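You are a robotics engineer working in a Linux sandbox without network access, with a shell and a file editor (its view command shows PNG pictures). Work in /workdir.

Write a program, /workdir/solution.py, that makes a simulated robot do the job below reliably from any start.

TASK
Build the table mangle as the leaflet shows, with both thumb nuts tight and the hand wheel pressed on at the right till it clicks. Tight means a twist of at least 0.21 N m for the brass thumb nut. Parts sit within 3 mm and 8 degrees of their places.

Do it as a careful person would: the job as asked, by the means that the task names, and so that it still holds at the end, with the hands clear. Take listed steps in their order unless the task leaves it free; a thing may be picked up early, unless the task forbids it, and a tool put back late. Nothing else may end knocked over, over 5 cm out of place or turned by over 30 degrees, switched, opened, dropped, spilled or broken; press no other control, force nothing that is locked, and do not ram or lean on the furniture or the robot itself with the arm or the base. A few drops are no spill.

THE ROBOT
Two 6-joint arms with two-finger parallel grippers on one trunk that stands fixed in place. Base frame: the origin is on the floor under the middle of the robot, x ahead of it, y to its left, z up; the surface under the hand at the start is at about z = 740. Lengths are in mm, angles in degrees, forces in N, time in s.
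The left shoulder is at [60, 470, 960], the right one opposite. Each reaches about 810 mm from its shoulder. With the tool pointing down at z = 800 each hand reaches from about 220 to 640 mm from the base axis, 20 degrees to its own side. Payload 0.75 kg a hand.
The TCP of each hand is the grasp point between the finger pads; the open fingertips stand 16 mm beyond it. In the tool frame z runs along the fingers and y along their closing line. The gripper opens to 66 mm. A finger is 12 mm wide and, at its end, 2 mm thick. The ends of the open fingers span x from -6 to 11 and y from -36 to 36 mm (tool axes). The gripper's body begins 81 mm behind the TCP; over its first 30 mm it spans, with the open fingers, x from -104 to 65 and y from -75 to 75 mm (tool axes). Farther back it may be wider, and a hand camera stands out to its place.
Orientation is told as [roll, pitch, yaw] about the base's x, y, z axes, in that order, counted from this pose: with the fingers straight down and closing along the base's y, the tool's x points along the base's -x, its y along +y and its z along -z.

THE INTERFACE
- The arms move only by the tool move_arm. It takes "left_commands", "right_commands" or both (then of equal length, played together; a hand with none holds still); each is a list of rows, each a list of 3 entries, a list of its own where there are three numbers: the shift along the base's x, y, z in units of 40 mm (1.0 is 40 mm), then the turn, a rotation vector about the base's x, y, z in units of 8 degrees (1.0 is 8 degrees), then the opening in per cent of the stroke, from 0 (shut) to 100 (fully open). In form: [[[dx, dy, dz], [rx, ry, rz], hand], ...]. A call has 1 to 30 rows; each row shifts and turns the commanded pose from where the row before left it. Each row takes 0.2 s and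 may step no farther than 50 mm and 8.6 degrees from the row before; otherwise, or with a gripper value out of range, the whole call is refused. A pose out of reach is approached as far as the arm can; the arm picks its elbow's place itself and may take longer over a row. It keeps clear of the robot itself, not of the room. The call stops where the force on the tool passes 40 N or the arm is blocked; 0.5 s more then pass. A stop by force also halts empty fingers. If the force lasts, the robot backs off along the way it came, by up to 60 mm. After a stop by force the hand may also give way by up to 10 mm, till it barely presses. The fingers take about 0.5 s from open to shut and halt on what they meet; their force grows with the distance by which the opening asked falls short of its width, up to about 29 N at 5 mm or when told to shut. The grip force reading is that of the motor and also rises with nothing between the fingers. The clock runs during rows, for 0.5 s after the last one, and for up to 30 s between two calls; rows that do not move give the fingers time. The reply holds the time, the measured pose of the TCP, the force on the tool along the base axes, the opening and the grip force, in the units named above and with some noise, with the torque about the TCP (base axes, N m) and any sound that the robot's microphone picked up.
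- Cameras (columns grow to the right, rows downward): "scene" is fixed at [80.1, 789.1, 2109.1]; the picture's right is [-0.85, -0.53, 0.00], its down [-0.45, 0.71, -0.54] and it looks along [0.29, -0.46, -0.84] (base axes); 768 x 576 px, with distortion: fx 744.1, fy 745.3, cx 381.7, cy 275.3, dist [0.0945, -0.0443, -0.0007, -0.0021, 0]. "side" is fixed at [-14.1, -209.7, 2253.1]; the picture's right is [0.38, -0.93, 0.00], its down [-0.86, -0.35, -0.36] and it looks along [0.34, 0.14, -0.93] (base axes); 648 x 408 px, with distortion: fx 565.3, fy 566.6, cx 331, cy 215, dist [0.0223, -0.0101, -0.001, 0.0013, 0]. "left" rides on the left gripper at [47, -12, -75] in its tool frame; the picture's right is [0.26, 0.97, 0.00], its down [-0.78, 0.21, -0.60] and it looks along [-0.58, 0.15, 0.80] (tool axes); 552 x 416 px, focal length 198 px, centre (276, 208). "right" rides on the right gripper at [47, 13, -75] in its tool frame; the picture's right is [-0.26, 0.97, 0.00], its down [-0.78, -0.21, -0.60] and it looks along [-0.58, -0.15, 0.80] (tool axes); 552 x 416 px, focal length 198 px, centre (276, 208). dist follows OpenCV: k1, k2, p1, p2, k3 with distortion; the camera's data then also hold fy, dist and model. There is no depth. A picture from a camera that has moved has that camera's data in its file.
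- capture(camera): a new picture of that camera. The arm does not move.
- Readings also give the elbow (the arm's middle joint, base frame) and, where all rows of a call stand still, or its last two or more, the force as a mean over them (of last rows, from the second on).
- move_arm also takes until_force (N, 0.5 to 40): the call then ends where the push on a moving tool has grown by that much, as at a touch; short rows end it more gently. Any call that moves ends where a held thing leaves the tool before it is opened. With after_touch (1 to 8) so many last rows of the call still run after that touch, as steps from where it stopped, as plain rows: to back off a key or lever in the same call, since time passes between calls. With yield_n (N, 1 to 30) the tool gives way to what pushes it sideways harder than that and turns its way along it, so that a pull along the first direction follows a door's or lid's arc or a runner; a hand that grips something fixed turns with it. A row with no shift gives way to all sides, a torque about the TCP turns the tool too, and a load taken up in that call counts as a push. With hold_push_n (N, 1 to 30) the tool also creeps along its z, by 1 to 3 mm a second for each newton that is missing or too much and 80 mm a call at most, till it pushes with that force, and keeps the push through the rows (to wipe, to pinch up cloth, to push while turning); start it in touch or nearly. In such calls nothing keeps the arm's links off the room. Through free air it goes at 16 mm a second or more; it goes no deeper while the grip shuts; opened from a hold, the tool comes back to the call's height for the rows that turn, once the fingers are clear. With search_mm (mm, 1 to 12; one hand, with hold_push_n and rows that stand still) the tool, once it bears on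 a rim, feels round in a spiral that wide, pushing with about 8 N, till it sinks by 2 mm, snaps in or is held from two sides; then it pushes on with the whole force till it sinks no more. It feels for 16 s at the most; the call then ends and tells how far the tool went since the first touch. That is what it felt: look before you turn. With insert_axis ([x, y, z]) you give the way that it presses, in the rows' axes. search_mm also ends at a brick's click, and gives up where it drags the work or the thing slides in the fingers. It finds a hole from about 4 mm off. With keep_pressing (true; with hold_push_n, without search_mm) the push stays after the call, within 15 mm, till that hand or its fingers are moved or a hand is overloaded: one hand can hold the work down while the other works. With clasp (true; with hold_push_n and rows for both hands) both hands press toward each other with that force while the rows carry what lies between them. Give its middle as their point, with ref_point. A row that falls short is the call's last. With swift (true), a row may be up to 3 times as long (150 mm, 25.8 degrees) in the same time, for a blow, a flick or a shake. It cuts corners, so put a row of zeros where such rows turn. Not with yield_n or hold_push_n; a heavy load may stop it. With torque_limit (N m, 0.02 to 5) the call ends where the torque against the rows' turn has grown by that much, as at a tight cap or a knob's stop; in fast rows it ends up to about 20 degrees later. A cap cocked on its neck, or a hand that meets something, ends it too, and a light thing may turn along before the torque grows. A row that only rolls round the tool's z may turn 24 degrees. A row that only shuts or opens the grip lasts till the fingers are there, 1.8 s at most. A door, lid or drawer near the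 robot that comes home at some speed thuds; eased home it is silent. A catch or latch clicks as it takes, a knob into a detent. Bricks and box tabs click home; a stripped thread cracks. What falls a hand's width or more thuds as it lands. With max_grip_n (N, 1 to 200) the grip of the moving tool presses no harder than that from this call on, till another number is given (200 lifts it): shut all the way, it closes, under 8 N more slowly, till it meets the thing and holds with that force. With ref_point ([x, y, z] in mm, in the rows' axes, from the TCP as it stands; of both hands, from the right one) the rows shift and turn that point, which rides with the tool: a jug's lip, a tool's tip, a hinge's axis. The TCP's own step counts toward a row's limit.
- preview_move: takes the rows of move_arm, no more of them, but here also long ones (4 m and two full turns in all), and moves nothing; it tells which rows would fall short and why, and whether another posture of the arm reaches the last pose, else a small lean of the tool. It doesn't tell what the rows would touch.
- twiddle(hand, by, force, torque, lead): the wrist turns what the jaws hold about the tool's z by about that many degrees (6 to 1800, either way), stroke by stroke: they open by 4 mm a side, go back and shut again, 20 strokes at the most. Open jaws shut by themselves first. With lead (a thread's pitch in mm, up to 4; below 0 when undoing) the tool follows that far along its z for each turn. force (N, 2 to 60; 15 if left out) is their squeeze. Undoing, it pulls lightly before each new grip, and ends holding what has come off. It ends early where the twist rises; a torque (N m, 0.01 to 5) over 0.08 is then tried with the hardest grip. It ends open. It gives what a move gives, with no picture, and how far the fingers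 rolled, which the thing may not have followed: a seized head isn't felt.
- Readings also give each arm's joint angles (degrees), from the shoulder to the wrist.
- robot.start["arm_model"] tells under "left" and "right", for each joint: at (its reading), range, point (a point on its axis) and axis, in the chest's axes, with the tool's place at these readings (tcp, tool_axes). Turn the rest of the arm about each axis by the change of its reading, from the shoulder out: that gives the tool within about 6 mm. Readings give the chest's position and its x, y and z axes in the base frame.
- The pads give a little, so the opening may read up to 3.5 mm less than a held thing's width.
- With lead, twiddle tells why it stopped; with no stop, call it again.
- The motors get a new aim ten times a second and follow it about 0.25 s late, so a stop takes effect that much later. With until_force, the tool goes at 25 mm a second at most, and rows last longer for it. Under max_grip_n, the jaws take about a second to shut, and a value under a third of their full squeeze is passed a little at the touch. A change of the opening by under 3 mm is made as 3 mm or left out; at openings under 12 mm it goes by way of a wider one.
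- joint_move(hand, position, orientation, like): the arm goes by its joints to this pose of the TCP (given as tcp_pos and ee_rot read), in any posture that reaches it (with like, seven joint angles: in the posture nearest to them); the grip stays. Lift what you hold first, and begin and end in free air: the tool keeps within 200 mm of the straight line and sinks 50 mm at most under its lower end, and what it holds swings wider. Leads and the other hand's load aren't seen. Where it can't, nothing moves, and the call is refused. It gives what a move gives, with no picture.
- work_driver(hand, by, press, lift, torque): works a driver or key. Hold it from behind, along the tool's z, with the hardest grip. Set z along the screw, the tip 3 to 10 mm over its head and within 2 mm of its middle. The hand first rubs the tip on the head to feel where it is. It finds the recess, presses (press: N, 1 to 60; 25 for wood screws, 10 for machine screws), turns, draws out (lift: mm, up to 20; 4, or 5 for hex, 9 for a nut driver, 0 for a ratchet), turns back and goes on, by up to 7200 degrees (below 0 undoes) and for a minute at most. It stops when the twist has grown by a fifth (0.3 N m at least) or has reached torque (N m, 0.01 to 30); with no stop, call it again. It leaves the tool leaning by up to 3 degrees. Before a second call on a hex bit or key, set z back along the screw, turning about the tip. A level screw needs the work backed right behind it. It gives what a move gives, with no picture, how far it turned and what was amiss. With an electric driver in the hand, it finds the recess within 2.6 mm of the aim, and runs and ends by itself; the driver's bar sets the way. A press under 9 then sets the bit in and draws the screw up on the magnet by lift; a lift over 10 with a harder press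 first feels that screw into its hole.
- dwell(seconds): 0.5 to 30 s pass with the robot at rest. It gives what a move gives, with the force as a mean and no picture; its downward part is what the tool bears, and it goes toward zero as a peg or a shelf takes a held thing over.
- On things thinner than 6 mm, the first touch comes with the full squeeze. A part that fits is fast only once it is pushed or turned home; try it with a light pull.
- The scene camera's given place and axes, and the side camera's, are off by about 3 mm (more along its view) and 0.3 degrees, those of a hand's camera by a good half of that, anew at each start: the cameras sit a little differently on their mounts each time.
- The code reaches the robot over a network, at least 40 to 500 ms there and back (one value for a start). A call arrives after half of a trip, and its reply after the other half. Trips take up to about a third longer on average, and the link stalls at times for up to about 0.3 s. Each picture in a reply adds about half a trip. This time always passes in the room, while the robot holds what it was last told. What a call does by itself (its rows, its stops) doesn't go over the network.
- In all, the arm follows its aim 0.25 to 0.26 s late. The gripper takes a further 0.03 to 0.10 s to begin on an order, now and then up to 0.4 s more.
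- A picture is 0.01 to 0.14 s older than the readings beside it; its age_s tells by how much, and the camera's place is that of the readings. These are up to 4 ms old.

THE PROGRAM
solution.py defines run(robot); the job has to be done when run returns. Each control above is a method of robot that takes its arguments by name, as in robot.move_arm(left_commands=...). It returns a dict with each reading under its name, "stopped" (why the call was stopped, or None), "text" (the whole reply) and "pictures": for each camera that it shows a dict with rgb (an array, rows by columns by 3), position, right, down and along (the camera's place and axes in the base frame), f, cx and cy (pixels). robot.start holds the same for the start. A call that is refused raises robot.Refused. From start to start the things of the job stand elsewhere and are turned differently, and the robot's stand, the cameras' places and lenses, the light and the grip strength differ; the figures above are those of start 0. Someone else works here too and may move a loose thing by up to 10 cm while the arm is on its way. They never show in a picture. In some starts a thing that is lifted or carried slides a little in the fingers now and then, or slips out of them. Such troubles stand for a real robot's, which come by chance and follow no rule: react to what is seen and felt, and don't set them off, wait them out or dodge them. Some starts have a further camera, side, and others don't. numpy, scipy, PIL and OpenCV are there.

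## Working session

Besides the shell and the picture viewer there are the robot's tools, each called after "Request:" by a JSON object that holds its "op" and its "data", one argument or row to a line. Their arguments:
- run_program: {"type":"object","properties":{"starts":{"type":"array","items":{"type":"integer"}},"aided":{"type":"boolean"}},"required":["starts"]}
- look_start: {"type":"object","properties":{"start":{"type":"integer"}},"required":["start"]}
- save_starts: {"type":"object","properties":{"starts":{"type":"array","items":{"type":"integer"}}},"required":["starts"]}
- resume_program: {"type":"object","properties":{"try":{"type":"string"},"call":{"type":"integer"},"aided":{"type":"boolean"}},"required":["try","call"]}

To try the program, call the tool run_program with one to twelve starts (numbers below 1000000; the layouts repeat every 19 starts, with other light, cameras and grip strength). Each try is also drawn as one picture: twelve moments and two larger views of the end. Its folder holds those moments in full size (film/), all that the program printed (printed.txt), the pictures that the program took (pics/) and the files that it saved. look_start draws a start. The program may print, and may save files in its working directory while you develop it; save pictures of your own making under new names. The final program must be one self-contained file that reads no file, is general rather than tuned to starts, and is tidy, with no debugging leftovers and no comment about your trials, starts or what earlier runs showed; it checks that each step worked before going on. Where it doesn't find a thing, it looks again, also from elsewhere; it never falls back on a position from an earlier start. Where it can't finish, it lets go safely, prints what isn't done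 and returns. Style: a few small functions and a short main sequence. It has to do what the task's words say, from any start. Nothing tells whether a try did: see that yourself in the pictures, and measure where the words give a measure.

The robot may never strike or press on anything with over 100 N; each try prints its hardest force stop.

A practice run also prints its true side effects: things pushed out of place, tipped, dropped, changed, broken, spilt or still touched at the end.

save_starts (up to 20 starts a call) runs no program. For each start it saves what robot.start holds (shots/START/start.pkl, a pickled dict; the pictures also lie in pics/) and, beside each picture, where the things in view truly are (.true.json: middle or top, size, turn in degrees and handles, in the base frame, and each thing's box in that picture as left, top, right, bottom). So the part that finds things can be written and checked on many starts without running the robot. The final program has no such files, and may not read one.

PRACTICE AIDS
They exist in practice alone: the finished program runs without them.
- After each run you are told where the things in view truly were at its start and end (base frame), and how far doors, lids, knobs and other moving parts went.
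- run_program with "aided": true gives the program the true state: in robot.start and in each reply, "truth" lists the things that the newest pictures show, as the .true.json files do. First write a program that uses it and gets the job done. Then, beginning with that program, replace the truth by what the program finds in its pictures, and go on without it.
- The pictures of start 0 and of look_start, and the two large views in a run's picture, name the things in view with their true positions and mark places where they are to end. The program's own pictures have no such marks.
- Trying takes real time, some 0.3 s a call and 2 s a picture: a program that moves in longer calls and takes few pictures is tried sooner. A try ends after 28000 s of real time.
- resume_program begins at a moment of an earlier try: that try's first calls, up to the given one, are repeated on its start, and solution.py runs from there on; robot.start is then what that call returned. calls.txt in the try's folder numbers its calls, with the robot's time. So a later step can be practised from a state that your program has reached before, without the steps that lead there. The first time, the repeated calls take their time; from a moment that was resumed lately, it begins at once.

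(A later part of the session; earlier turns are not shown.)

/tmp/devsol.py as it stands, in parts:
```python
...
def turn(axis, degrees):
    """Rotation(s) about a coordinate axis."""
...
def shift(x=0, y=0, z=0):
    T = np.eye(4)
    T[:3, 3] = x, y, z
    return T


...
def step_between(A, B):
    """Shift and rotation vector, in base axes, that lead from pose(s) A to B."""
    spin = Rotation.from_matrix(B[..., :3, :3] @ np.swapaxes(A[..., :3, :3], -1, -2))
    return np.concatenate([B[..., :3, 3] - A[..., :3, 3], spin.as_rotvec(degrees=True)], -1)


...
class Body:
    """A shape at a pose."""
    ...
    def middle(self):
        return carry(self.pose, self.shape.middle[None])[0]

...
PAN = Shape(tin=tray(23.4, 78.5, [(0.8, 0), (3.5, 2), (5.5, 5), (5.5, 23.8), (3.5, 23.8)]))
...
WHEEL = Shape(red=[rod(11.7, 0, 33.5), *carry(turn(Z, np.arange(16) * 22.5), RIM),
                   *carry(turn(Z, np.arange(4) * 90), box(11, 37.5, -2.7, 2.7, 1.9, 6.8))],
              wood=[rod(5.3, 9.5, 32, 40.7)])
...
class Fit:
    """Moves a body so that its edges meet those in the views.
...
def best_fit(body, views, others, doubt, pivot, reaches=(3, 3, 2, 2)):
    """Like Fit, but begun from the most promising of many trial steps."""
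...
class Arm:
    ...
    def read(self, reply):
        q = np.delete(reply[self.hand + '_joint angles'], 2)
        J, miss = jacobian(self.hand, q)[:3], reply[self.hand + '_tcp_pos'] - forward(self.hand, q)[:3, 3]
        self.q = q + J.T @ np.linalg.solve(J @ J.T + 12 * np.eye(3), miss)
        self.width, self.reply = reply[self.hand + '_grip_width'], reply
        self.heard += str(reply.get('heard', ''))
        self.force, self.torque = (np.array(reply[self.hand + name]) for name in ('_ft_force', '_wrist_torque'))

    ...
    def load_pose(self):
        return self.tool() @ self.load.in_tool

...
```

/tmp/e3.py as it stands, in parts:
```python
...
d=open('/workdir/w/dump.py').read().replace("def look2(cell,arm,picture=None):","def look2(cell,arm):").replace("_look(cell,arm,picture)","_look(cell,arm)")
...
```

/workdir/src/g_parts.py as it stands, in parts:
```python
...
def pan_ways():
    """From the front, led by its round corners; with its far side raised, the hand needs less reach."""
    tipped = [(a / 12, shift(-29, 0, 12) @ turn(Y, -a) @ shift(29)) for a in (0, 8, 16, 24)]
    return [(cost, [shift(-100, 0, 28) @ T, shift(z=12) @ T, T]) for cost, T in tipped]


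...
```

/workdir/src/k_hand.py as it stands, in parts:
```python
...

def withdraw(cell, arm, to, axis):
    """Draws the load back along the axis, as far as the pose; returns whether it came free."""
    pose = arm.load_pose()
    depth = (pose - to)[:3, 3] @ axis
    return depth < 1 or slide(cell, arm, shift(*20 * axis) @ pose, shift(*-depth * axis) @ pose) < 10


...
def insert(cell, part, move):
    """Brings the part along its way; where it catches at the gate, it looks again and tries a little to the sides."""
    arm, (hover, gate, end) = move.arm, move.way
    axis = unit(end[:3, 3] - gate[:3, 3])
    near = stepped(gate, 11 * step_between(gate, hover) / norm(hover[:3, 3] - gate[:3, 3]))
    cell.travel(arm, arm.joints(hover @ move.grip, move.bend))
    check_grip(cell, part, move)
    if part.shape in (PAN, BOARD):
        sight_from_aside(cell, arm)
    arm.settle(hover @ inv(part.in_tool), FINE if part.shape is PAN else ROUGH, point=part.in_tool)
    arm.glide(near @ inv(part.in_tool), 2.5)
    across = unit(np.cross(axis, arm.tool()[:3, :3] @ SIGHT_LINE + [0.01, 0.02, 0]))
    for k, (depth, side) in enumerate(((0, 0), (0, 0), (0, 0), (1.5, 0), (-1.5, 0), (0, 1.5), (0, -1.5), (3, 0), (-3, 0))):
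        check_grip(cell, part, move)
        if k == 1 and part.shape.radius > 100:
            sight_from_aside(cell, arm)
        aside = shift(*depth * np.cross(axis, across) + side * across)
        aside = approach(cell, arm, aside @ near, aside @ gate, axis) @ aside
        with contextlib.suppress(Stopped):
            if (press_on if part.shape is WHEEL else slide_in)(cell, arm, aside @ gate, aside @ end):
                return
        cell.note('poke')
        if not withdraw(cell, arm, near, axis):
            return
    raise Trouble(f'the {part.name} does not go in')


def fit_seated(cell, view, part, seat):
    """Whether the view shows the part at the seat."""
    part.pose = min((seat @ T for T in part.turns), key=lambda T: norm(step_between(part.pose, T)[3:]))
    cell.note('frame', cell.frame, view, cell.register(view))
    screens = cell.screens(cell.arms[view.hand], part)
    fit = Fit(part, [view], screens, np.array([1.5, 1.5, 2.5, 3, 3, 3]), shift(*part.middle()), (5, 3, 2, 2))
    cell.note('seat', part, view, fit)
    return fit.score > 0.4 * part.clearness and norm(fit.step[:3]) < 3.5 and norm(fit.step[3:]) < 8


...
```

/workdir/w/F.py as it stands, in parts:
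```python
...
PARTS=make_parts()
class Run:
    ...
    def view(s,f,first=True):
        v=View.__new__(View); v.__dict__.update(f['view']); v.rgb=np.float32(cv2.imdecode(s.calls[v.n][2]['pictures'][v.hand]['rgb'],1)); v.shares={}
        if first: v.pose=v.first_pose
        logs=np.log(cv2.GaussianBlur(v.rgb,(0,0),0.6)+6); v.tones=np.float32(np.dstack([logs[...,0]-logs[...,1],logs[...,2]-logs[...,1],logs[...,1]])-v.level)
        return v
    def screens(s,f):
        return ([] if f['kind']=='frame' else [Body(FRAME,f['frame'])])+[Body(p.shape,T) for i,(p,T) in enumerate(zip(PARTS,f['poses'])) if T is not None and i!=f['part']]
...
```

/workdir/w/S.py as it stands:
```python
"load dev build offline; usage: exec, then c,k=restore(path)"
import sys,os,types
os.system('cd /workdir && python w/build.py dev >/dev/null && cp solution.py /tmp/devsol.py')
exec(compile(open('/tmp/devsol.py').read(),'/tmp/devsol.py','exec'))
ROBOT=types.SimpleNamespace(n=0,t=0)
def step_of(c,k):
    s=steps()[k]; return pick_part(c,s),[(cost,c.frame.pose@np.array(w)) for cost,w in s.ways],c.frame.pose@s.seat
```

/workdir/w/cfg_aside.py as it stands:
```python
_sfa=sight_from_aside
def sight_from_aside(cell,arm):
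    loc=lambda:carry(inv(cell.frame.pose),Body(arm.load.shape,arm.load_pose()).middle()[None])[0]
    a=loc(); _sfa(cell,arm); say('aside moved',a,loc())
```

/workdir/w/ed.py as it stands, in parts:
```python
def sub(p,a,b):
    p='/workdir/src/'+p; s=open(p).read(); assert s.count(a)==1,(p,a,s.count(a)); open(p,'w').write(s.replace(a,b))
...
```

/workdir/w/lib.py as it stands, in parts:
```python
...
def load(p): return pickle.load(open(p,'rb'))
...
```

```bash
cd /workdir; cat src/m_job.py src/l_fasten.py; cat > /tmp/t.py <<'EOF'
exec(open('/workdir/w/F.py').read())
for run in sorted(d.split('/')[-1] for d in glob.glob('runs/054*')+glob.glob('runs/060*')):
    try: R=Run(run)
    except Exception: continue
    for f in R.fits:
        if f['kind']=='seat' and f['name']=='drip pan':
            v=R.view(f,False); b=Body(PAN,f['before']); scr=R.screens(f); pv=shift(*b.middle())
            a=Fit(b,[v],scr,np.array([1.5,1.5,2.5,3,3,3]),pv,(5,3,2,2)); w=best_fit(b,[v],scr,np.array([3,1.5,2,1,3,1.5]),pv); w2=best_fit(b,[v],scr,np.array([1.5,1.5,2.5,3,3,3]),pv)
            print(run,f['n'],f'{a.score:.2f}',a.step,f'{w.score:.2f}',w.step,f'{w2.score:.2f}',w2.step)
EOF
timeout 550 python -u /tmp/t.py
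```

```text
# ---------------------------------------------------------------- the job

Step = collections.namedtuple('Step', 'name side ways seat')


def steps():
    """The leaflet's steps, with ways and seats in the frame's axes."""
    sides, wheel = (-1, 1), shift(0, -123.5, 69.4) @ turn(X, 90)
    return [Step('drip pan', 0, pan_ways(), shift(z=12)),
            *[Step('bearing', s, slide_ways(s, 49.5, (0, 20, 40, 55, 65, 75, 90)), shift(0, 95 * s, 49.5)) for s in sides],
            Step('grey roller', 0, roller_ways(69.5, 86), shift(z=69.5)),
            Step('cream roller', 0, roller_ways(109.7, 182), shift(z=109.7)),
            *[Step('pressure block', s, slide_ways(s, 122, (0, 10, 20)), shift(0, 95 * s, 122)) for s in sides],
            *[Step('buffer', s, buffer_ways(shift(0, 95 * s, 122)), shift(0, 95 * s, 141.5)) for s in sides],
            Step('top bar', 0, bar_ways(), shift(z=166.3)),
            *[Step('thumb nut', s, nut_ways(s), shift(-19.5 * s, 95 * s, 181.3)) for s in sides],
            Step('feed board', 0, board_ways(), shift(-52, 0, 68)),
            Step('hand wheel', 0, wheel_ways(wheel), wheel)]


def pick_part(cell, step):
    """The loose part for the step; of two, the one that lies more to the step's side."""
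    loose = [part for part in cell.parts if part.name == step.name and not part.seated]
    return max(loose, key=lambda part: -np.inf if part.pose is None else step.side * part.pose[1, 3])


def carry_out(cell, step):
    part, seat = pick_part(cell, step), cell.frame.pose @ step.seat
    ways = [(cost, cell.frame.pose @ np.array(way)) for cost, way in step.ways]
    (fasten if part.shape is NUT else mount)(cell, part, ways, seat)


def clear_hands(cell):
    """Lays down what a hand still holds and takes both arms away from the table."""
    try:
        put_down(cell)
        for arm in cell.arms.values():
            cell.park(arm)
    except Trouble as trouble:
        print(trouble)


def run(robot):
    cell, to_do = Cell(robot), steps()
    try:
        cell.find_frame()
        find_parts(cell)
        while to_do:
            carry_out(cell, to_do[0])
            to_do.pop(0)
    except Trouble as trouble:
        print(f'{trouble}; not done:', ', '.join(step.name for step in to_do))
    clear_hands(cell)
# ---------------------------------------------------------------- screwing

PITCH, THREAD_LENGTH, STROKE_STEP, NUT_WIDTH = 1.0, 6.0, 4, 27
TIGHT = 0.27  # N m; the task's twist, with a margin for the reading


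def longest_run(flags, most):
    """Indices of the longest run of true flags; of its middle, if it is longer than most."""
    runs = [list(run) for flag, run in itertools.groupby(range(len(flags)), flags.__getitem__) if flag]
    run = max(runs, key=len, default=[])
    return run[max(0, (len(run) - most) // 2):][:most]


def plan_stroke(cell, nut, seat):
    """The arm, its bend and the tool poses of the longest clockwise stroke about the stud."""
    strokes, around = [], seat @ turn(Z, -np.arange(0, 480, STROKE_STEP)) @ shift(z=13)
    nut.pose = seat
    for arm, bend, roll, tilt in itertools.product(cell.arms.values(), (1, -1), (0, 180), range(0, 90, 4)):
        tools = around @ turn(Y, 180 - tilt) @ turn(Z, roll) @ shift(-PAD, 0, -10)
        q, clear = arm.joints(tools, bend), arm.joints(shift(z=THREAD_LENGTH) @ tools @ shift(z=-BACK_OFF), bend)
        good = ((leeway(q) > 2) & (leeway(clear) > 0) & (q[:, 2] > 27) & (q[:, 1] < 65)
                & (abs(np.gradient(q, axis=0)).max(1) < 15) & (abs(clear - q).max(1) < 45))
        if good.any():
            good[good] = cell.room(arm, q[good], NUT_WIDTH + WIDE, 4, with_other=False) > 2
            run = longest_run(good, 30)
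            strokes.append((len(run) - tilt / 30, arm, bend, tools[run]))
    merit, *stroke = max(strokes, key=lambda stroke: stroke[0], default=[0])
    if merit < 6:
        raise Trouble(f'no arm can turn the {nut.name}')
    return stroke


def twist(arm, seat):
    """The torque on the hand about the stud, the friction of the joints included."""
    return arm.torque[2] + np.cross((arm.tool() - seat)[:3, 3], arm.force)[2] / 1000


def bears_twist(cell, arm, seat, path, friction):
    """Twists the nut ever harder; returns whether it comes to resist with the torque asked."""
    arm.set_fingers(0)
    for q in path[2:14:2]:
        arm.drive([q])
        cell.note('twist', round(twist(arm, seat) - friction, 2), round(friction, 2), arm.torque[2], arm.force, arm.width)
        if twist(arm, seat) - friction > TIGHT:
            return True
    return False


def screw_down(cell, nut, seat):
    """Turns the nut stroke by stroke; returns whether it has come down and has twice proved tight."""
    arm, bend, tools = plan_stroke(cell, nut, seat)
    cell.note('stroke', arm.hand, bend, len(tools), np.degrees(np.arccos(-tools[0, 2, 2])))
    cell.park(cell.other(arm))
    arm.set_fingers(NUT_WIDTH + WIDE, max_grip_n=nut.squeeze)

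    def stroke():
        return shift(z=max(THREAD_LENGTH - PITCH * nut.turns_done, 0)) @ tools

    cell.travel(arm, arm.joints(stroke()[0] @ shift(z=-BACK_OFF), bend))
    arm.glide(stroke()[0])
    resists, proofs, frictions, met = False, 0, [0.1], True
    while proofs < 2 and met and nut.turns_done < 10:
        path = arm.joints(stroke())
        miss = arm.settle(stroke()[0], np.array([3, 3, 3.5, 4, 4, 4]), 3)
        try:
            if resists:
                resists = bears_twist(cell, arm, seat, path, np.median(frictions))
                proofs = (proofs + 1) * resists
            else:
                arm.drive(path[1:], fingers=0, torque_limit=TIGHT)
                resists = twist(arm, seat) > np.median(frictions) + TIGHT / 2
                frictions += [] if resists else [twist(arm, seat)]
        except Stopped:
            resists = True
        reached, met = norm(path - arm.q, axis=1).argmin(), arm.width > NUT_WIDTH - 7
        nut.turns_done += max(reached, 3) * STROKE_STEP / 360
        cell.note('turn', round(nut.turns_done, 2), reached, miss[:3], round(twist(arm, seat), 2), arm.torque[2], arm.force, arm.width)
        arm.drive(path[reached::-1], fingers=NUT_WIDTH + WIDE)
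    arm.glide(stroke()[0] @ shift(z=-BACK_OFF))
    if proofs == 2:
        return is_seated(cell, arm, nut, seat)
    nut.turns_done, nut.seated = 0, is_seated(cell, arm, nut, seat @ shift(z=THREAD_LENGTH / 2))
    if not nut.seated:
        nut.lose()
    return False


def fasten(cell, nut, ways, seat):
    """Sets the nut on its stud and screws it down; after any trouble, it goes on from where the nut is."""
    for _ in range(4):
        if not nut.seated:
            mount(cell, nut, ways, seat)
        try:
            if screw_down(cell, nut, seat @ shift(z=-THREAD_LENGTH)):
                return
        except Trouble as trouble:
            print(trouble)
    raise Trouble(f'the {nut.name} did not come tight')
054_start76 181 0.44 [ 0.7  0.1 -4.   2.6 -0.1  2.4] 0.67 [-1.4 -0.  -2.1 -0.1 -1.2 -0.1] 0.68 [-1.3 -0.  -2.2 -0.2 -1.3 -0.2]
054_start76 185 0.66 [-0.3 -0.2 -2.4  0.6  0.   0.5] 0.67 [-0.4  0.  -2.3  0.3  0.   0.1] 0.66 [-0.4 -0.1 -2.3  0.5  0.   0.3]
054_start78 171 0.51 [ 1.3  0.1 -4.   3.3  0.   2. ] 0.70 [-0.7  0.  -1.4 -0.1 -0.7 -0.7] 0.71 [-0.7  0.  -1.4 -0.2 -0.7 -0.8]
054_start79 171 0.59 [-1.6 -0.  -1.1  0.   4.5 -0.1] 0.67 [-3.  -0.   0.7  0.4  4.2 -0. ] 0.67 [-1.2 -0.  -2.4  0.2 -1.8 -0. ]
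054_start79 176 0.52 [ 0.7 -1.1 -1.6  0.2 -0.   0.6] 0.55 [ 0.  -0.9 -1.2 -0.2 -0.4 -0.7] 0.54 [-0.  -0.9 -1.2 -0.3 -0.3 -0.9]
054_start80 177 0.44 [ 0.4  0.1 -3.7  3.   0.7  2.5] 0.64 [-1.6  0.  -1.8  0.2 -0.9 -0.1] 0.71 [-1.6 -0.  -1.6  0.9  4.9  0. ]
054_start81 167 0.63 [-0.6 -0.  -2.4 -0.7 -2.  -0.2] 0.79 [-2.7 -0.  -0.3  0.3  2.  -0. ] 0.72 [-2.6 -0.  -0.6  0.3  1.8 -0. ]
054_start84 169 0.54 [-0.3  0.8 -1.8  0.5 -1.3  1.1] 0.62 [-2.8  2.4  0.1  0.5  2.5 -0.2] 0.62 [-1.3  2.6 -0.7  1.2  4.2  0.9]
054_start85 214 0.55 [-0.1 -0.3 -2.6  0.5 -2.5  0.5] 0.76 [-2.6  0.2  0.2  0.2  1.8  0.2] 0.68 [-2.3  1.2 -0.3  1.1  1.5  0.9]
054_start86 186 0.59 [-0.   0.1 -3.   1.6 -0.   1.8] 0.68 [-1.3  0.  -0.4 -0.2  0.8  0.3] 0.71 [-1.2  0.  -0.7 -0.4  0.5  0.2]
054_start87 155 0.60 [-0.   0.1 -3.3  3.3 -0.9  2. ] 0.68 [-0.9 -0.  -1.8  0.  -1.1  0.1] 0.71 [-0.9 -0.  -2.  -0.1 -1.1  0.1]
060_start108 183 0.47 [-0.7  0.1 -1.7 -1.2 -1.7  0.1] 0.60 [-3.2  1.2 -0.5  0.2  2.9 -0.6] 0.61 [-0.4  0.6 -3.1 -2.5 -2.1 -1.1]
060_start109 165 0.61 [-0.7  0.1  0.   0.2 -0.6  1. ] 0.66 [-0.3 -0.1 -1.3 -0.4 -1.1  0.9] 0.63 [-0.3 -0.1 -1.1 -0.4 -1.1  0.8]
060_start110 171 0.48 [-0.5 -0.  -0.8 -1.   1.6 -0.8] 0.73 [-1.1  0.  -2.4  0.3 -1.6 -0.1] 0.78 [-0.9  0.  -2.9  0.8 -1.8  0.1]
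060_start111 183 0.34 [ 0.7  1.   0.9 -0.   0.7  0. ] 0.56 [ 3.8  1.  -0.4 -0.6 -2.3 -0.5] 0.58 [ 3.4  1.3 -0.  -0.8 -2.3 -0.9]
```

```bash
cd /workdir; cat > /tmp/t.py <<'EOF'
exec(open('/workdir/w/F.py').read())
res=collections.defaultdict(list)
for run in sorted(d.split('/')[-1] for d in glob.glob('runs/054*')+glob.glob('runs/060*')):
    try: R=Run(run)
    except Exception: continue
    for f in R.fits:
        if f['kind']=='seat':
            pan=f['name']=='drip pan'; S=[p.shape for p in PARTS if p.name==f['name']][0]
            if '054' in run: f['poses'][:2]=f['poses'][1::-1]; f['part']={0:1,1:0}.get(f['part'],f['part'])
            v=R.view(f,False); b=Body(S,shift(z=-1.5*pan)@f['before']); scr=R.screens(f); pv=shift(*b.middle())
            a=Fit(b,[v],scr,np.array([1.5,1.5,2.5,3,3,3]),pv,(5,3,2,2)); w=best_fit(b,[v],scr,np.array([1.5,1.5,2.5,3,3,3]),pv)
            res[f['name']].append((a.score,norm(a.step[:3]),norm(a.step[3:]),w.score,norm(w.step[:3]),norm(w.step[3:])))
            if pan: x=best_fit(b,[v],scr,np.array([2.5,1.5,.4,.3,.4,1]),pv); print(run,f'{x.score:.2f}',x.step)
np.set_printoptions(precision=2)
for k,r in res.items(): r=np.array(r); print(k,len(r),'min/max',r[:,0].min().round(2),r[:,1:3].max(0),r[:,3].min().round(2),r[:,4:].max(0),'fails',((r[:,1]>3.5)|(r[:,2]>8)|(r[:,0]<.4)).sum(),((r[:,4]>3.5)|(r[:,5]>8)|(r[:,3]<.4)).sum())
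EOF
timeout 570 python -u /tmp/t.py
```

```text
054_start76 0.69 [-1.5 -0.   0.2 -0.  -0.3 -0.1]
054_start76 0.66 [-0.8  0.2 -0.4  0.   0.  -0.1]
054_start78 0.72 [-0.7  0.   0.2 -0.  -0.4 -0.7]
054_start79 0.57 [-1.5 -0.  -0.   0.  -0.5 -0.2]
054_start79 0.53 [ 0.5 -1.   0.  -0.  -0.1  0.3]
054_start80 0.67 [-1.6 -0.   0.   0.  -0.3 -0.1]
054_start81 0.62 [-0.8 -0.   0.1 -0.  -0.5  0.3]
054_start84 0.55 [-1.3  3.2  0.1 -0.  -0.   0.1]
054_start85 0.67 [-1.8  0.7 -0.   0.1  0.6  0.2]
054_start86 0.68 [-1.3 -0.   0.  -0.  -0.5  0.3]
054_start87 0.71 [-1.  -0.   0.   0.  -0.5  0.1]
060_start108 0.43 [-3.2  1.2  0.  -0.   0.2 -1.1]
060_start109 0.59 [-0.4 -0.   0.1 -0.1 -0.1  0.6]
060_start110 0.62 [-1.4  0.  -0.   0.  -0.4 -0.1]
060_start111 0.48 [ 5.   0.9  0.4 -0.2 -0.2  0. ]
drip pan 15 min/max 0.29 [2.94 5.14] 0.56 [3.96 4.78] fails 1 1
bearing 26 min/max 0.41 [2.9  5.21] 0.53 [3.16 6.43] fails 0 0
grey roller 13 min/max 0.47 [2.53 3.38] 0.65 [2.32 2.97] fails 0 0
cream roller 13 min/max 0.65 [1.87 0.95] 0.68 [1.97 0.93] fails 0 0
pressure block 26 min/max 0.42 [3.37 3.13] 0.57 [3.44 6.7 ] fails 0 0
buffer 26 min/max 0.48 [3.06 4.96] 0.52 [3.11 5.36] fails 0 0
top bar 13 min/max 0.51 [1.35 1.53] 0.56 [2.58 4.49] fails 0 0
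thumb nut 53 min/max 0.45 [3.88 6.24] 0.5 [3.17 6.14] fails 1 0
feed board 13 min/max 0.64 [2.92 1.83] 0.69 [1.97 1.98] fails 0 0
hand wheel 13 min/max 0.44 [1.15 1.85] 0.5 [1.55 5.83] fails 0 0
```

```bash
cd /workdir; cat > /tmp/e.py <<'EOF'
exec(open('/workdir/w/ed.py').read())
sub('k_hand.py','''    fit = Fit(part, [view], screens, np.array([1.5, 1.5, 2.5, 3, 3, 3]), shift(*part.middle()), (5, 3, 2, 2))''','''    fit = best_fit(part, [view], screens, np.array([1.5, 1.5, 2.5, 3, 3, 3]), shift(*part.middle()))''')
sub('k_hand.py','return fit.score > 0.4 * part.clearness and norm(fit.step[:3]) < 3.5','return fit.score > 0.45 * part.clearness and norm(fit.step[:3]) < 3.5')
sub('m_job.py',"pan_ways(), shift(z=12))","pan_ways(), shift(z=10.5))")
sub('g_parts.py','''shift(-29, 0, 12) @ turn(Y, -a)''','''shift(-28.3, 0, 12) @ turn(Y, -a)''')
sub('g_parts.py','''shift(z=12) @ T, T])''','''shift(z=12) @ T, shift(z=2) @ T])''')
sub('k_hand.py','''def withdraw(''','''def go_in(cell, arm, gate, end, aside):
    """Returns whether the load, led that much aside, got to the end; the pan also has to be clear of both ridges."""
    shape = arm.load.shape
    there = (press_on if shape is WHEEL else slide_in)(cell, arm, aside @ gate, aside @ end)
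    return there and (shape is not PAN or abs(step_between(end, arm.load_pose())[0]) < 1.5)


def withdraw(''')
sub('k_hand.py','''            if (press_on if part.shape is WHEEL else slide_in)(cell, arm, aside @ gate, aside @ end):''','''            if go_in(cell, arm, gate, end, aside):''')
EOF
python /tmp/e.py; w/go.sh "$(cat w/cfg_aside.py)"; grep -h 'aside' runs/060*/printed.txt | cut -c1-150; for s in 108 110; do grep -B2 'was not where' runs/060_start$s/printed.txt | cut -c1-150; done
```

```text
2261 lines
[149 218s] aside drip pan right 0.52 194 [ 0.9 -0.8  0.6 -0.3  0.2 -0.2] sd [0.8 0.3 0.7 0.4 0.4 0.4]
[155 228s] aside moved [-104.     1.    55.6] [-103.1    0.3   56.2]
[387 513s] aside cream roller right 0.74 144 [ 0.9  0.4  0.4  0.3 -0.  -0. ] sd [0.8 0.1 0.7 0.4 0.8 0.4]
[389 517s] aside moved [  1.3  -1.6 192.3] [  2.1  -1.2 192.7]
[1043 1694s] aside feed board left 0.77 132 [ 0.6 -0.3  0.8  0.  -0.6  0.1] sd [1.  0.3 0.7 0.4 0.4 0.5]
[1046 1700s] aside moved [-72.8   0.2 111.9] [-72.2  -0.2 112.7]
[1079 1727s] aside feed board left 0.76 110 [-0.3  0.5 -0.7  0.4 -0.6 -0.1] sd [0.9 0.3 0.7 0.4 0.5 0.5]
[1081 1731s] aside moved [-52.8  -0.3 101.8] [-53.1   0.2 101.1]
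[132 252s] aside drip pan right 0.52 168 [ 0.4  0.4  0.4  0.4  0.  -0.4] sd [0.8 0.4 0.8 0.4 0.5 0.5]
[138 268s] aside moved [-104.2   -0.    54.9] [-103.8    0.3   55.3]
[1032 2077s] aside feed board left 0.85 106 [ 1.6 -0.8  1.6 -0.1 -0.8  0.3] sd [0.9 0.2 0.6 0.4 0.4 0.5]
[1035 2085s] aside moved [-72.6  -1.3 112.1] [-71.   -2.1 113.7]
[142 219s] aside drip pan right 0.68 262 [-0.1 -1.   0.3  0.1  0.9 -0.2] sd [0.7 0.3 0.7 0.4 0.5 0.4]
[144 224s] aside moved [-105.    -1.8   53.1] [-105.    -2.8   53.4]
[1392 2422s] aside feed board left 0.65 104 [-0.2  3.2 -0.2 -0.3 -0.2  0.1] sd [1.  0.3 0.5 0.3 0.3 0.6]
[1394 2426s] aside moved [-67.2   0.6 112. ] [-67.4   3.8 111.8]
[147 221s] aside drip pan right 0.55 188 [-0.9 -0.  -0.3  0.2 -0.1 -0.3] sd [0.8 0.4 0.8 0.4 0.5 0.5]
[153 231s] aside moved [-102.4    0.9   54.7] [-103.3    0.9   54.3]
[1114 1761s] aside feed board left 0.79 135 [-0.   1.5  0.5  0.1 -0.8  0.1] sd [0.9 0.3 0.7 0.4 0.4 0.5]
[1117 1766s] aside moved [-72.3   0.1 110.8] [-72.3   1.6 111.3]
[738 872s] glide [ 0.2 -1.1  0.6  0.1 -0.2 -0.2]
[739 872s] loose thumb nut right 0.43 47 [-1.2  0.2  0.3  0.  -0.1 -0.1] sd [0.6 0.2 0.1 0.2 0.2 1.9]
the thumb nut was not where it had been
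[517 698s] take:l c1.3 w25 t30 az27^ L11 z0
[522 704s] loose pressure block left 0.00 0 [0. 0. 0. 0. 0. 0.] sd [5.  5.  1.5 0.4 0.4 8. ]
the pressure block was not where it had been
--
[879 1368s] glide [ 2.7  0.7  1.2 -0.3 -0.5 -0.2]
[880 1368s] loose top bar left 0.42 73 [ 0.4 -0.3  0.1 -0.1  0.  -0.1] sd [0.2 0.7 0.1 0.1 0.2 0.1]
the top bar was not where it had been
```

Request:
{"op": "run_program", "data": {
  "starts": [112,113,114,115,116,117,118,119,120,121,122,123]
}}

```text
start 112: the program ran to its end; ended at 2555 s after 1465 calls; force stops 0; side effects: none; picture: runs/061_start112/film.png
truly, at the start (base frame, mm): drip pan middle [398.0, -228.0, 752.0], turned -72.0 degrees; wooden bearing middle [369.0, 244.0, 753.0], turned -91.0 degrees; pressure block middle [427.0, 75.0, 754.0], turned -62.0 degrees; rubber buffer middle [390.0, -30.0, 752.0], turned -116.0 degrees; wooden bearing middle [363.0, 43.0, 753.0], turned -114.0 degrees; pressure block middle [471.0, 19.0, 754.0], turned -99.0 degrees; rubber buffer middle [529.0, -117.0, 752.0], turned -121.0 degrees; grey roller middle [676.0, 410.0, 768.0], turned -168.0 degrees; cream roller middle [590.0, 406.0, 768.0], turned 12.0 degrees; top bar middle [463.0, 403.0, 753.0], turned -92.0 degrees; feed board middle [386.0, 423.0, 746.0], turned -86.0 degrees; brass thumb nut middle [628.0, -160.0, 748.0], turned -109.0 degrees; brass thumb nut middle [515.0, -319.0, 748.0], turned -92.0 degrees; hand wheel middle [606.0, -259.0, 757.0], turned -81.0 degrees
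truly, at the end (base frame, mm): drip pan middle [589.0, 102.0, 764.0], turned -90.0 degrees; wooden bearing middle [590.0, 196.0, 803.0], turned -90.0 degrees; pressure block middle [590.0, 195.0, 876.0], turned -90.0 degrees; rubber buffer middle [589.0, 195.0, 894.0], turned -49.0 degrees; wooden bearing middle [590.0, 5.0, 803.0], turned 90.0 degrees; pressure block middle [590.0, 5.0, 876.0], turned -90.0 degrees; rubber buffer middle [589.0, 6.0, 894.0], turned -128.0 degrees; grey roller middle [590.0, 87.0, 810.0], turned 0.0 degrees; cream roller middle [590.0, 101.0, 850.0], turned 0.0 degrees; top bar middle [590.0, 100.0, 920.0], turned -90.0 degrees; feed board middle [537.0, 99.0, 814.0], turned -90.0 degrees; brass thumb nut middle [570.0, 195.0, 924.0], turned 66.0 degrees; brass thumb nut middle [609.0, 5.0, 924.0], turned -65.0 degrees; hand wheel middle [591.0, -39.0, 810.0], turned -180.0 degrees

start 113: the program ran to its end; ended at 2218 s after 1403 calls; force stops 0; side effects: none; picture: runs/061_start113/film.png
truly, at the start (base frame, mm): drip pan middle [408.0, -223.0, 752.0], turned -82.0 degrees; wooden bearing middle [424.0, 240.0, 753.0], turned -126.0 degrees; pressure block middle [384.0, 91.0, 754.0], turned -63.0 degrees; rubber buffer middle [445.0, 48.0, 752.0], turned -88.0 degrees; wooden bearing middle [531.0, 284.0, 753.0], turned -126.0 degrees; pressure block middle [390.0, -10.0, 754.0], turned -99.0 degrees; rubber buffer middle [534.0, -67.0, 752.0], turned -82.0 degrees; grey roller middle [719.0, 390.0, 768.0], turned 172.0 degrees; cream roller middle [637.0, 415.0, 768.0], turned -8.0 degrees; top bar middle [509.0, 468.0, 753.0], turned -76.0 degrees; feed board middle [372.0, 436.0, 746.0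], turned -91.0 degrees; brass thumb nut middle [549.0, -126.0, 748.0], turned -79.0 degrees; brass thumb nut middle [625.0, -323.0, 748.0], turned -84.0 degrees; hand wheel middle [610.0, -229.0, 757.0], turned -87.0 degrees
truly, at the end (base frame, mm): drip pan middle [589.0, 103.0, 764.0], turned -90.0 degrees; wooden bearing middle [590.0, 5.0, 803.0], turned -89.0 degrees; pressure block middle [590.0, 195.0, 876.0], turned -90.0 degrees; rubber buffer middle [589.0, 195.0, 893.0], turned -72.0 degrees; wooden bearing middle [590.0, 196.0, 803.0], turned -90.0 degrees; pressure block middle [590.0, 5.0, 876.0], turned -90.0 degrees; rubber buffer middle [590.0, 5.0, 894.0], turned -98.0 degrees; grey roller middle [590.0, 87.0, 810.0], turned 0.0 degrees; cream roller middle [590.0, 101.0, 850.0], turned 0.0 degrees; top bar middle [590.0, 100.0, 920.0], turned -90.0 degrees; feed board middle [538.0, 99.0, 814.0], turned -90.0 degrees; brass thumb nut middle [570.0, 195.0, 924.0], turned 44.0 degrees; brass thumb nut middle [609.0, 5.0, 924.0], turned -17.0 degrees; hand wheel middle [591.0, -39.0, 810.0], turned -180.0 degrees

start 114: the program ran to its end; ended at 1740 s after 1159 calls; force stops 0; side effects: none; picture: runs/061_start114/film.png
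truly, at the start (base frame, mm): drip pan middle [410.0, -278.0, 752.0], turned -63.0 degrees; wooden bearing middle [466.0, 154.0, 753.0], turned -93.0 degrees; pressure block middle [441.0, 81.0, 754.0], turned -85.0 degrees; rubber buffer middle [371.0, -65.0, 752.0], turned -70.0 degrees; wooden bearing middle [387.0, 205.0, 753.0], turned -94.0 degrees; pressure block middle [516.0, -77.0, 754.0], turned -74.0 degrees; rubber buffer middle [448.0, 4.0, 752.0], turned -72.0 degrees; grey roller middle [734.0, 416.0, 768.0], turned 153.0 degrees; cream roller middle [665.0, 467.0, 768.0], turned -27.0 degrees; top bar middle [518.0, 349.0, 753.0], turned -110.0 degrees; feed board middle [396.0, 445.0, 746.0], turned -82.0 degrees; brass thumb nut middle [638.0, -91.0, 748.0], turned -86.0 degrees; brass thumb nut middle [575.0, -332.0, 748.0], turned -111.0 degrees; hand wheel middle [596.0, -219.0, 757.0], turned -101.0 degrees
truly, at the end (base frame, mm): drip pan middle [589.0, 101.0, 764.0], turned -90.0 degrees; wooden bearing middle [590.0, 5.0, 803.0], turned -89.0 degrees; pressure block middle [590.0, 195.0, 876.0], turned -90.0 degrees; rubber buffer middle [591.0, 6.0, 894.0], turned -124.0 degrees; wooden bearing middle [590.0, 196.0, 803.0], turned -90.0 degrees; pressure block middle [590.0, 5.0, 876.0], turned -90.0 degrees; rubber buffer middle [591.0, 195.0, 894.0], turned -50.0 degrees; grey roller middle [590.0, 87.0, 810.0], turned 1.0 degrees; cream roller middle [590.0, 101.0, 850.0], turned 0.0 degrees; top bar middle [589.0, 100.0, 920.0], turned 90.0 degrees; feed board middle [539.0, 99.0, 814.0], turned 90.0 degrees; brass thumb nut middle [570.0, 195.0, 924.0], turned 95.0 degrees; brass thumb nut middle [609.0, 5.0, 924.0], turned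 -144.0 degrees; hand wheel middle [591.0, -39.0, 810.0], turned -179.0 degrees

start 115: the program ran to its end; ended at 1723 s after 1102 calls; force stops 0; side effects: none; picture: runs/061_start115/film.png
truly, at the start (base frame, mm): drip pan middle [412.0, -161.0, 752.0], turned -107.0 degrees; wooden bearing middle [413.0, 309.0, 753.0], turned -79.0 degrees; pressure block middle [469.0, 88.0, 754.0], turned -125.0 degrees; rubber buffer middle [412.0, 21.0, 752.0], turned -70.0 degrees; wooden bearing middle [423.0, 239.0, 753.0], turned -70.0 degrees; pressure block middle [463.0, 170.0, 754.0], turned -108.0 degrees; rubber buffer middle [471.0, -40.0, 752.0], turned -72.0 degrees; grey roller middle [694.0, 465.0, 768.0], turned -152.0 degrees; cream roller middle [612.0, 438.0, 768.0], turned 28.0 degrees; top bar middle [491.0, 451.0, 753.0], turned -91.0 degrees; feed board middle [385.0, 477.0, 746.0], turned -81.0 degrees; brass thumb nut middle [562.0, -89.0, 748.0], turned -70.0 degrees; brass thumb nut middle [502.0, -142.0, 748.0], turned -125.0 degrees; hand wheel middle [596.0, -208.0, 757.0], turned -103.0 degrees
truly, at the end (base frame, mm): drip pan middle [589.0, 153.0, 764.0], turned -90.0 degrees; wooden bearing middle [590.0, 246.0, 803.0], turned -90.0 degrees; pressure block middle [590.0, 55.0, 876.0], turned -90.0 degrees; rubber buffer middle [591.0, 244.0, 893.0], turned 23.0 degrees; wooden bearing middle [590.0, 56.0, 803.0], turned -90.0 degrees; pressure block middle [590.0, 245.0, 876.0], turned -90.0 degrees; rubber buffer middle [591.0, 55.0, 893.0], turned -11.0 degrees; grey roller middle [591.0, 137.0, 810.0], turned 0.0 degrees; cream roller middle [589.0, 151.0, 850.0], turned 0.0 degrees; top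 bar middle [589.0, 150.0, 920.0], turned -90.0 degrees; feed board middle [537.0, 149.0, 814.0], turned -90.0 degrees; brass thumb nut middle [570.0, 245.0, 924.0], turned -83.0 degrees; brass thumb nut middle [609.0, 55.0, 924.0], turned -9.0 degrees; hand wheel middle [591.0, 11.0, 810.0], turned -180.0 degrees

start 116: the program ran to its end; ended at 1940 s after 1140 calls; force stops 0; side effects: none; picture: runs/061_start116/film.png
truly, at the start (base frame, mm): drip pan middle [432.0, -233.0, 752.0], turned -96.0 degrees; wooden bearing middle [454.0, 224.0, 753.0], turned -104.0 degrees; pressure block middle [362.0, 75.0, 754.0], turned -111.0 degrees; rubber buffer middle [465.0, -19.0, 752.0], turned -100.0 degrees; wooden bearing middle [424.0, 84.0, 753.0], turned -110.0 degrees; pressure block middle [376.0, 20.0, 754.0], turned -120.0 degrees; rubber buffer middle [407.0, -96.0, 752.0], turned -81.0 degrees; grey roller middle [688.0, 433.0, 768.0], turned 163.0 degrees; cream roller middle [612.0, 472.0, 768.0], turned -17.0 degrees; top bar middle [505.0, 404.0, 753.0], turned -85.0 degrees; feed board middle [386.0, 424.0, 746.0], turned -99.0 degrees; brass thumb nut middle [539.0, -129.0, 748.0], turned -105.0 degrees; brass thumb nut middle [543.0, -191.0, 748.0], turned -85.0 degrees; hand wheel middle [631.0, -172.0, 757.0], turned -84.0 degrees
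truly, at the end (base frame, mm): drip pan middle [589.0, 103.0, 764.0], turned -90.0 degrees; wooden bearing middle [590.0, 196.0, 803.0], turned -90.0 degrees; pressure block middle [590.0, 195.0, 876.0], turned -90.0 degrees; rubber buffer middle [589.0, 195.0, 893.0], turned -67.0 degrees; wooden bearing middle [590.0, 5.0, 803.0], turned 90.0 degrees; pressure block middle [590.0, 5.0, 876.0], turned 90.0 degrees; rubber buffer middle [590.0, 5.0, 894.0], turned -44.0 degrees; grey roller middle [590.0, 87.0, 810.0], turned 0.0 degrees; cream roller middle [591.0, 101.0, 850.0], turned 0.0 degrees; top bar middle [590.0, 100.0, 920.0], turned -90.0 degrees; feed board middle [537.0, 99.0, 814.0], turned -90.0 degrees; brass thumb nut middle [570.0, 195.0, 924.0], turned 12.0 degrees; brass thumb nut middle [609.0, 5.0, 924.0], turned -52.0 degrees; hand wheel middle [591.0, -39.0, 810.0], turned -180.0 degrees

start 117: the program ran to its end; ended at 2113 s after 1261 calls; force stops 0; side effects: none; picture: runs/061_start117/film.png
truly, at the start (base frame, mm): drip pan middle [434.0, -237.0, 752.0], turned -81.0 degrees; wooden bearing middle [436.0, 214.0, 753.0], turned -76.0 degrees; pressure block middle [388.0, 45.0, 754.0], turned -86.0 degrees; rubber buffer middle [417.0, -58.0, 752.0], turned -101.0 degrees; wooden bearing middle [430.0, 159.0, 753.0], turned -87.0 degrees; pressure block middle [367.0, -26.0, 754.0], turned -89.0 degrees; rubber buffer middle [513.0, -139.0, 752.0], turned -57.0 degrees; grey roller middle [672.0, 431.0, 768.0], turned -166.0 degrees; cream roller middle [586.0, 424.0, 768.0], turned 14.0 degrees; top bar middle [470.0, 459.0, 753.0], turned -90.0 degrees; feed board middle [377.0, 442.0, 746.0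], turned -87.0 degrees; brass thumb nut middle [568.0, -140.0, 748.0], turned -110.0 degrees; brass thumb nut middle [509.0, -253.0, 748.0], turned -90.0 degrees; hand wheel middle [595.0, -234.0, 757.0], turned -81.0 degrees
truly, at the end (base frame, mm): drip pan middle [590.0, 100.0, 764.0], turned 90.0 degrees; wooden bearing middle [590.0, 196.0, 803.0], turned -90.0 degrees; pressure block middle [590.0, 195.0, 876.0], turned -90.0 degrees; rubber buffer middle [590.0, 196.0, 894.0], turned -61.0 degrees; wooden bearing middle [590.0, 5.0, 803.0], turned -90.0 degrees; pressure block middle [590.0, 6.0, 876.0], turned -90.0 degrees; rubber buffer middle [591.0, 6.0, 893.0], turned -61.0 degrees; grey roller middle [590.0, 87.0, 810.0], turned 0.0 degrees; cream roller middle [590.0, 101.0, 850.0], turned 0.0 degrees; top bar middle [590.0, 99.0, 920.0], turned -90.0 degrees; feed board middle [537.0, 99.0, 814.0], turned 90.0 degrees; brass thumb nut middle [570.0, 195.0, 924.0], turned -45.0 degrees; brass thumb nut middle [609.0, 5.0, 924.0], turned -130.0 degrees; hand wheel middle [591.0, -39.0, 810.0], turned -180.0 degrees

start 118: the program ran to its end; ended at 2143 s after 1339 calls; force stops 0; side effects: none; picture: runs/061_start118/film.png
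truly, at the start (base frame, mm): drip pan middle [398.0, -208.0, 752.0], turned -68.0 degrees; wooden bearing middle [470.0, 173.0, 753.0], turned -77.0 degrees; pressure block middle [450.0, 71.0, 754.0], turned -95.0 degrees; rubber buffer middle [392.0, -90.0, 752.0], turned -101.0 degrees; wooden bearing middle [369.0, 100.0, 753.0], turned -67.0 degrees; pressure block middle [474.0, -30.0, 754.0], turned -93.0 degrees; rubber buffer middle [362.0, 10.0, 752.0], turned -76.0 degrees; grey roller middle [727.0, 426.0, 768.0], turned 174.0 degrees; cream roller middle [644.0, 449.0, 768.0], turned -6.0 degrees; top bar middle [476.0, 366.0, 753.0], turned -86.0 degrees; feed board middle [374.0, 428.0, 746.0], turned -93.0 degrees; brass thumb nut middle [602.0, -138.0, 748.0], turned -111.0 degrees; brass thumb nut middle [496.0, -183.0, 748.0], turned -74.0 degrees; hand wheel middle [631.0, -303.0, 757.0], turned -63.0 degrees
truly, at the end (base frame, mm): drip pan middle [589.0, 98.0, 764.0], turned -90.0 degrees; pressure block middle [590.0, 195.0, 876.0], turned -90.0 degrees; rubber buffer middle [590.0, 5.0, 894.0], turned -69.0 degrees; wooden bearing middle [590.0, 5.0, 803.0], turned 91.0 degrees; pressure block middle [590.0, 5.0, 876.0], turned -90.0 degrees; rubber buffer middle [591.0, 194.0, 894.0], turned 20.0 degrees; grey roller middle [590.0, 87.0, 810.0], turned 0.0 degrees; cream roller middle [591.0, 101.0, 850.0], turned 0.0 degrees; top bar middle [591.0, 101.0, 920.0], turned -90.0 degrees; feed board middle [537.0, 99.0, 814.0], turned -90.0 degrees; brass thumb nut middle [570.0, 195.0, 924.0], turned 9.0 degrees; brass thumb nut middle [609.0, 5.0, 924.0], turned -22.0 degrees; hand wheel middle [590.0, -39.0, 810.0], turned -180.0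 degrees

start 119: the program ran to its end; ended at 2156 s after 1341 calls; force stops 0; side effects: none; picture: runs/061_start119/film.png
truly, at the start (base frame, mm): drip pan middle [433.0, -281.0, 752.0], turned -87.0 degrees; wooden bearing middle [531.0, 242.0, 753.0], turned -123.0 degrees; pressure block middle [485.0, 90.0, 754.0], turned -110.0 degrees; rubber buffer middle [511.0, 14.0, 752.0], turned -110.0 degrees; wooden bearing middle [469.0, 179.0, 753.0], turned -59.0 degrees; pressure block middle [433.0, -43.0, 754.0], turned -124.0 degrees; rubber buffer middle [425.0, 28.0, 752.0], turned -103.0 degrees; grey roller middle [706.0, 375.0, 768.0], turned -172.0 degrees; cream roller middle [620.0, 378.0, 768.0], turned 8.0 degrees; top bar middle [526.0, 425.0, 753.0], turned -85.0 degrees; feed board middle [420.0, 422.0, 746.0], turned -92.0 degrees; brass thumb nut middle [555.0, -201.0, 748.0], turned -106.0 degrees; brass thumb nut middle [588.0, -280.0, 748.0], turned -86.0 degrees; hand wheel middle [665.0, -178.0, 757.0], turned -66.0 degrees
truly, at the end (base frame, mm): drip pan middle [639.0, 103.0, 764.0], turned -90.0 degrees; wooden bearing middle [640.0, 196.0, 803.0], turned -90.0 degrees; pressure block middle [640.0, 195.0, 876.0], turned -90.0 degrees; rubber buffer middle [640.0, 5.0, 893.0], turned -64.0 degrees; wooden bearing middle [640.0, 5.0, 803.0], turned -90.0 degrees; pressure block middle [640.0, 5.0, 876.0], turned -90.0 degrees; rubber buffer middle [641.0, 195.0, 893.0], turned -14.0 degrees; grey roller middle [641.0, 87.0, 810.0], turned 0.0 degrees; cream roller middle [639.0, 101.0, 850.0], turned 0.0 degrees; top bar middle [639.0, 99.0, 920.0], turned -90.0 degrees; feed board middle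 [588.0, 99.0, 814.0], turned -90.0 degrees; brass thumb nut middle [620.0, 195.0, 924.0], turned -93.0 degrees; brass thumb nut middle [659.0, 5.0, 924.0], turned -10.0 degrees; hand wheel middle [641.0, -39.0, 810.0], turned -180.0 degrees

start 120: the program ran to its end; ended at 1990 s after 1392 calls; force stops 0; side effects: none; picture: runs/061_start120/film.png
truly, at the start (base frame, mm): drip pan middle [436.0, -271.0, 752.0], turned -80.0 degrees; wooden bearing middle [406.0, 271.0, 753.0], turned -59.0 degrees; pressure block middle [461.0, 168.0, 754.0], turned -83.0 degrees; rubber buffer middle [506.0, -192.0, 752.0], turned -88.0 degrees; wooden bearing middle [389.0, 177.0, 753.0], turned -110.0 degrees; pressure block middle [381.0, 58.0, 754.0], turned -102.0 degrees; rubber buffer middle [475.0, -32.0, 752.0], turned -126.0 degrees; grey roller middle [775.0, 299.0, 768.0], turned -152.0 degrees; cream roller middle [694.0, 271.0, 768.0], turned 28.0 degrees; top bar middle [524.0, 339.0, 753.0], turned -117.0 degrees; feed board middle [372.0, 459.0, 746.0], turned -93.0 degrees; brass thumb nut middle [596.0, -118.0, 748.0], turned -79.0 degrees; brass thumb nut middle [426.0, -145.0, 748.0], turned -70.0 degrees; hand wheel middle [598.0, -295.0, 757.0], turned -108.0 degrees
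truly, at the end (base frame, mm): drip pan middle [589.0, 101.0, 764.0], turned -89.0 degrees; wooden bearing middle [590.0, 196.0, 803.0], turned -90.0 degrees; pressure block middle [590.0, 195.0, 876.0], turned -90.0 degrees; rubber buffer middle [590.0, 5.0, 894.0], turned -89.0 degrees; wooden bearing middle [590.0, 5.0, 803.0], turned -90.0 degrees; pressure block middle [590.0, 5.0, 876.0], turned 90.0 degrees; rubber buffer middle [590.0, 195.0, 893.0], turned -86.0 degrees; grey roller middle [590.0, 87.0, 810.0], turned 0.0 degrees; cream roller middle [591.0, 101.0, 850.0], turned 0.0 degrees; top bar middle [590.0, 101.0, 920.0], turned -90.0 degrees; feed board middle [538.0, 99.0, 814.0], turned 90.0 degrees; brass thumb nut middle [570.0, 195.0, 924.0], turned 43.0 degrees; brass thumb nut middle [609.0, 5.0, 924.0], turned -52.0 degrees; hand wheel middle [591.0, -39.0, 810.0], turned -180.0 degrees

start 121: the program ran to its end; ended at 2604 s after 1669 calls; force stops 0; side effects: none; picture: runs/061_start121/film.png
truly, at the start (base frame, mm): drip pan middle [434.0, -296.0, 752.0], turned -84.0 degrees; wooden bearing middle [392.0, 286.0, 753.0], turned -94.0 degrees; pressure block middle [454.0, 86.0, 754.0], turned -107.0 degrees; rubber buffer middle [368.0, -106.0, 752.0], turned -67.0 degrees; wooden bearing middle [412.0, 210.0, 753.0], turned -108.0 degrees; pressure block middle [444.0, -14.0, 754.0], turned -116.0 degrees; rubber buffer middle [429.0, -107.0, 752.0], turned -113.0 degrees; grey roller middle [782.0, 300.0, 768.0], turned 159.0 degrees; cream roller middle [708.0, 343.0, 768.0], turned -21.0 degrees; top bar middle [540.0, 311.0, 753.0], turned -122.0 degrees; feed board middle [393.0, 459.0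, 746.0], turned -85.0 degrees; brass thumb nut middle [532.0, -160.0, 748.0], turned -64.0 degrees; brass thumb nut middle [606.0, -300.0, 748.0], turned -74.0 degrees; hand wheel middle [633.0, -205.0, 757.0], turned -66.0 degrees
truly, at the end (base frame, mm): drip pan middle [589.0, 100.0, 764.0], turned -90.0 degrees; wooden bearing middle [590.0, 196.0, 803.0], turned -90.0 degrees; pressure block middle [590.0, 195.0, 876.0], turned -90.0 degrees; rubber buffer middle [589.0, 195.0, 893.0], turned 9.0 degrees; wooden bearing middle [590.0, 5.0, 803.0], turned -90.0 degrees; pressure block middle [590.0, 5.0, 876.0], turned -90.0 degrees; rubber buffer middle [589.0, 4.0, 894.0], turned -50.0 degrees; grey roller middle [591.0, 87.0, 810.0], turned 0.0 degrees; cream roller middle [591.0, 100.0, 850.0], turned 0.0 degrees; top bar middle [590.0, 100.0, 920.0], turned -90.0 degrees; feed board middle [537.0, 99.0, 814.0], turned 90.0 degrees; brass thumb nut middle [570.0, 195.0, 924.0], turned 1.0 degrees; brass thumb nut middle [609.0, 5.0, 924.0], turned -37.0 degrees; hand wheel middle [591.0, -39.0, 810.0], turned -180.0 degrees

start 122: the program ran to its end; ended at 1750 s after 1097 calls; force stops 0; side effects: none; picture: runs/061_start122/film.png
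truly, at the start (base frame, mm): drip pan middle [433.0, -221.0, 752.0], turned -102.0 degrees; wooden bearing middle [464.0, 304.0, 753.0], turned -99.0 degrees; pressure block middle [474.0, 86.0, 754.0], turned -73.0 degrees; rubber buffer middle [360.0, -33.0, 752.0], turned -60.0 degrees; wooden bearing middle [410.0, 84.0, 753.0], turned -70.0 degrees; pressure block middle [448.0, -4.0, 754.0], turned -101.0 degrees; rubber buffer middle [549.0, -61.0, 752.0], turned -103.0 degrees; grey roller middle [672.0, 455.0, 768.0], turned -163.0 degrees; cream roller middle [587.0, 444.0, 768.0], turned 17.0 degrees; top bar middle [481.0, 458.0, 753.0], turned -94.0 degrees; feed board middle [389.0, 467.0, 746.0], turned -88.0 degrees; brass thumb nut middle [606.0, -125.0, 748.0], turned -55.0 degrees; brass thumb nut middle [510.0, -163.0, 748.0], turned -86.0 degrees; hand wheel middle [620.0, -290.0, 757.0], turned -113.0 degrees
truly, at the end (base frame, mm): drip pan middle [589.0, 101.0, 764.0], turned 90.0 degrees; wooden bearing middle [590.0, 196.0, 803.0], turned -90.0 degrees; pressure block middle [590.0, 195.0, 876.0], turned -90.0 degrees; rubber buffer middle [591.0, 196.0, 894.0], turned 22.0 degrees; wooden bearing middle [590.0, 5.0, 803.0], turned -89.0 degrees; pressure block middle [590.0, 5.0, 876.0], turned -90.0 degrees; rubber buffer middle [590.0, 5.0, 894.0], turned -114.0 degrees; grey roller middle [590.0, 87.0, 810.0], turned 1.0 degrees; cream roller middle [591.0, 101.0, 850.0], turned 0.0 degrees; top bar middle [590.0, 100.0, 920.0], turned 90.0 degrees; feed board middle [539.0, 99.0, 814.0], turned 90.0 degrees; brass thumb nut middle [570.0, 195.0, 924.0], turned 104.0 degrees; brass thumb nut middle [609.0, 5.0, 924.0], turned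 -91.0 degrees; hand wheel middle [591.0, -39.0, 810.0], turned -179.0 degrees

start 123: the program ran to its end; ended at 1778 s after 1109 calls; force stops 0; side effects: none; picture: runs/061_start123/film.png
truly, at the start (base frame, mm): drip pan middle [406.0, -242.0, 752.0], turned -71.0 degrees; wooden bearing middle [403.0, 238.0, 753.0], turned -113.0 degrees; pressure block middle [461.0, 62.0, 754.0], turned -89.0 degrees; rubber buffer middle [457.0, -19.0, 752.0], turned -68.0 degrees; wooden bearing middle [431.0, 159.0, 753.0], turned -75.0 degrees; pressure block middle [517.0, -56.0, 754.0], turned -103.0 degrees; rubber buffer middle [411.0, 12.0, 752.0], turned -67.0 degrees; grey roller middle [680.0, 407.0, 768.0], turned -161.0 degrees; cream roller middle [595.0, 393.0, 768.0], turned 19.0 degrees; top bar middle [473.0, 403.0, 753.0], turned -93.0 degrees; feed board middle [375.0, 394.0, 746.0], turned -94.0 degrees; brass thumb nut middle [532.0, -196.0, 748.0], turned -61.0 degrees; brass thumb nut middle [573.0, -267.0, 748.0], turned -119.0 degrees; hand wheel middle [673.0, -282.0, 757.0], turned -102.0 degrees
truly, at the end (base frame, mm): drip pan middle [589.0, 103.0, 764.0], turned 90.0 degrees; pressure block middle [590.0, 195.0, 876.0], turned -90.0 degrees; rubber buffer middle [591.0, 6.0, 893.0], turned -147.0 degrees; wooden bearing middle [590.0, 5.0, 803.0], turned -90.0 degrees; pressure block middle [590.0, 5.0, 876.0], turned 90.0 degrees; rubber buffer middle [590.0, 195.0, 894.0], turned 22.0 degrees; grey roller middle [591.0, 87.0, 810.0], turned 0.0 degrees; cream roller middle [590.0, 101.0, 850.0], turned 0.0 degrees; top bar middle [591.0, 99.0, 920.0], turned -90.0 degrees; feed board middle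 [539.0, 99.0, 814.0], turned -90.0 degrees; brass thumb nut middle [570.0, 195.0, 924.0], turned 85.0 degrees; brass thumb nut middle [609.0, 5.0, 924.0], turned -117.0 degrees; hand wheel middle [591.0, -39.0, 810.0], turned -180.0 degrees
```

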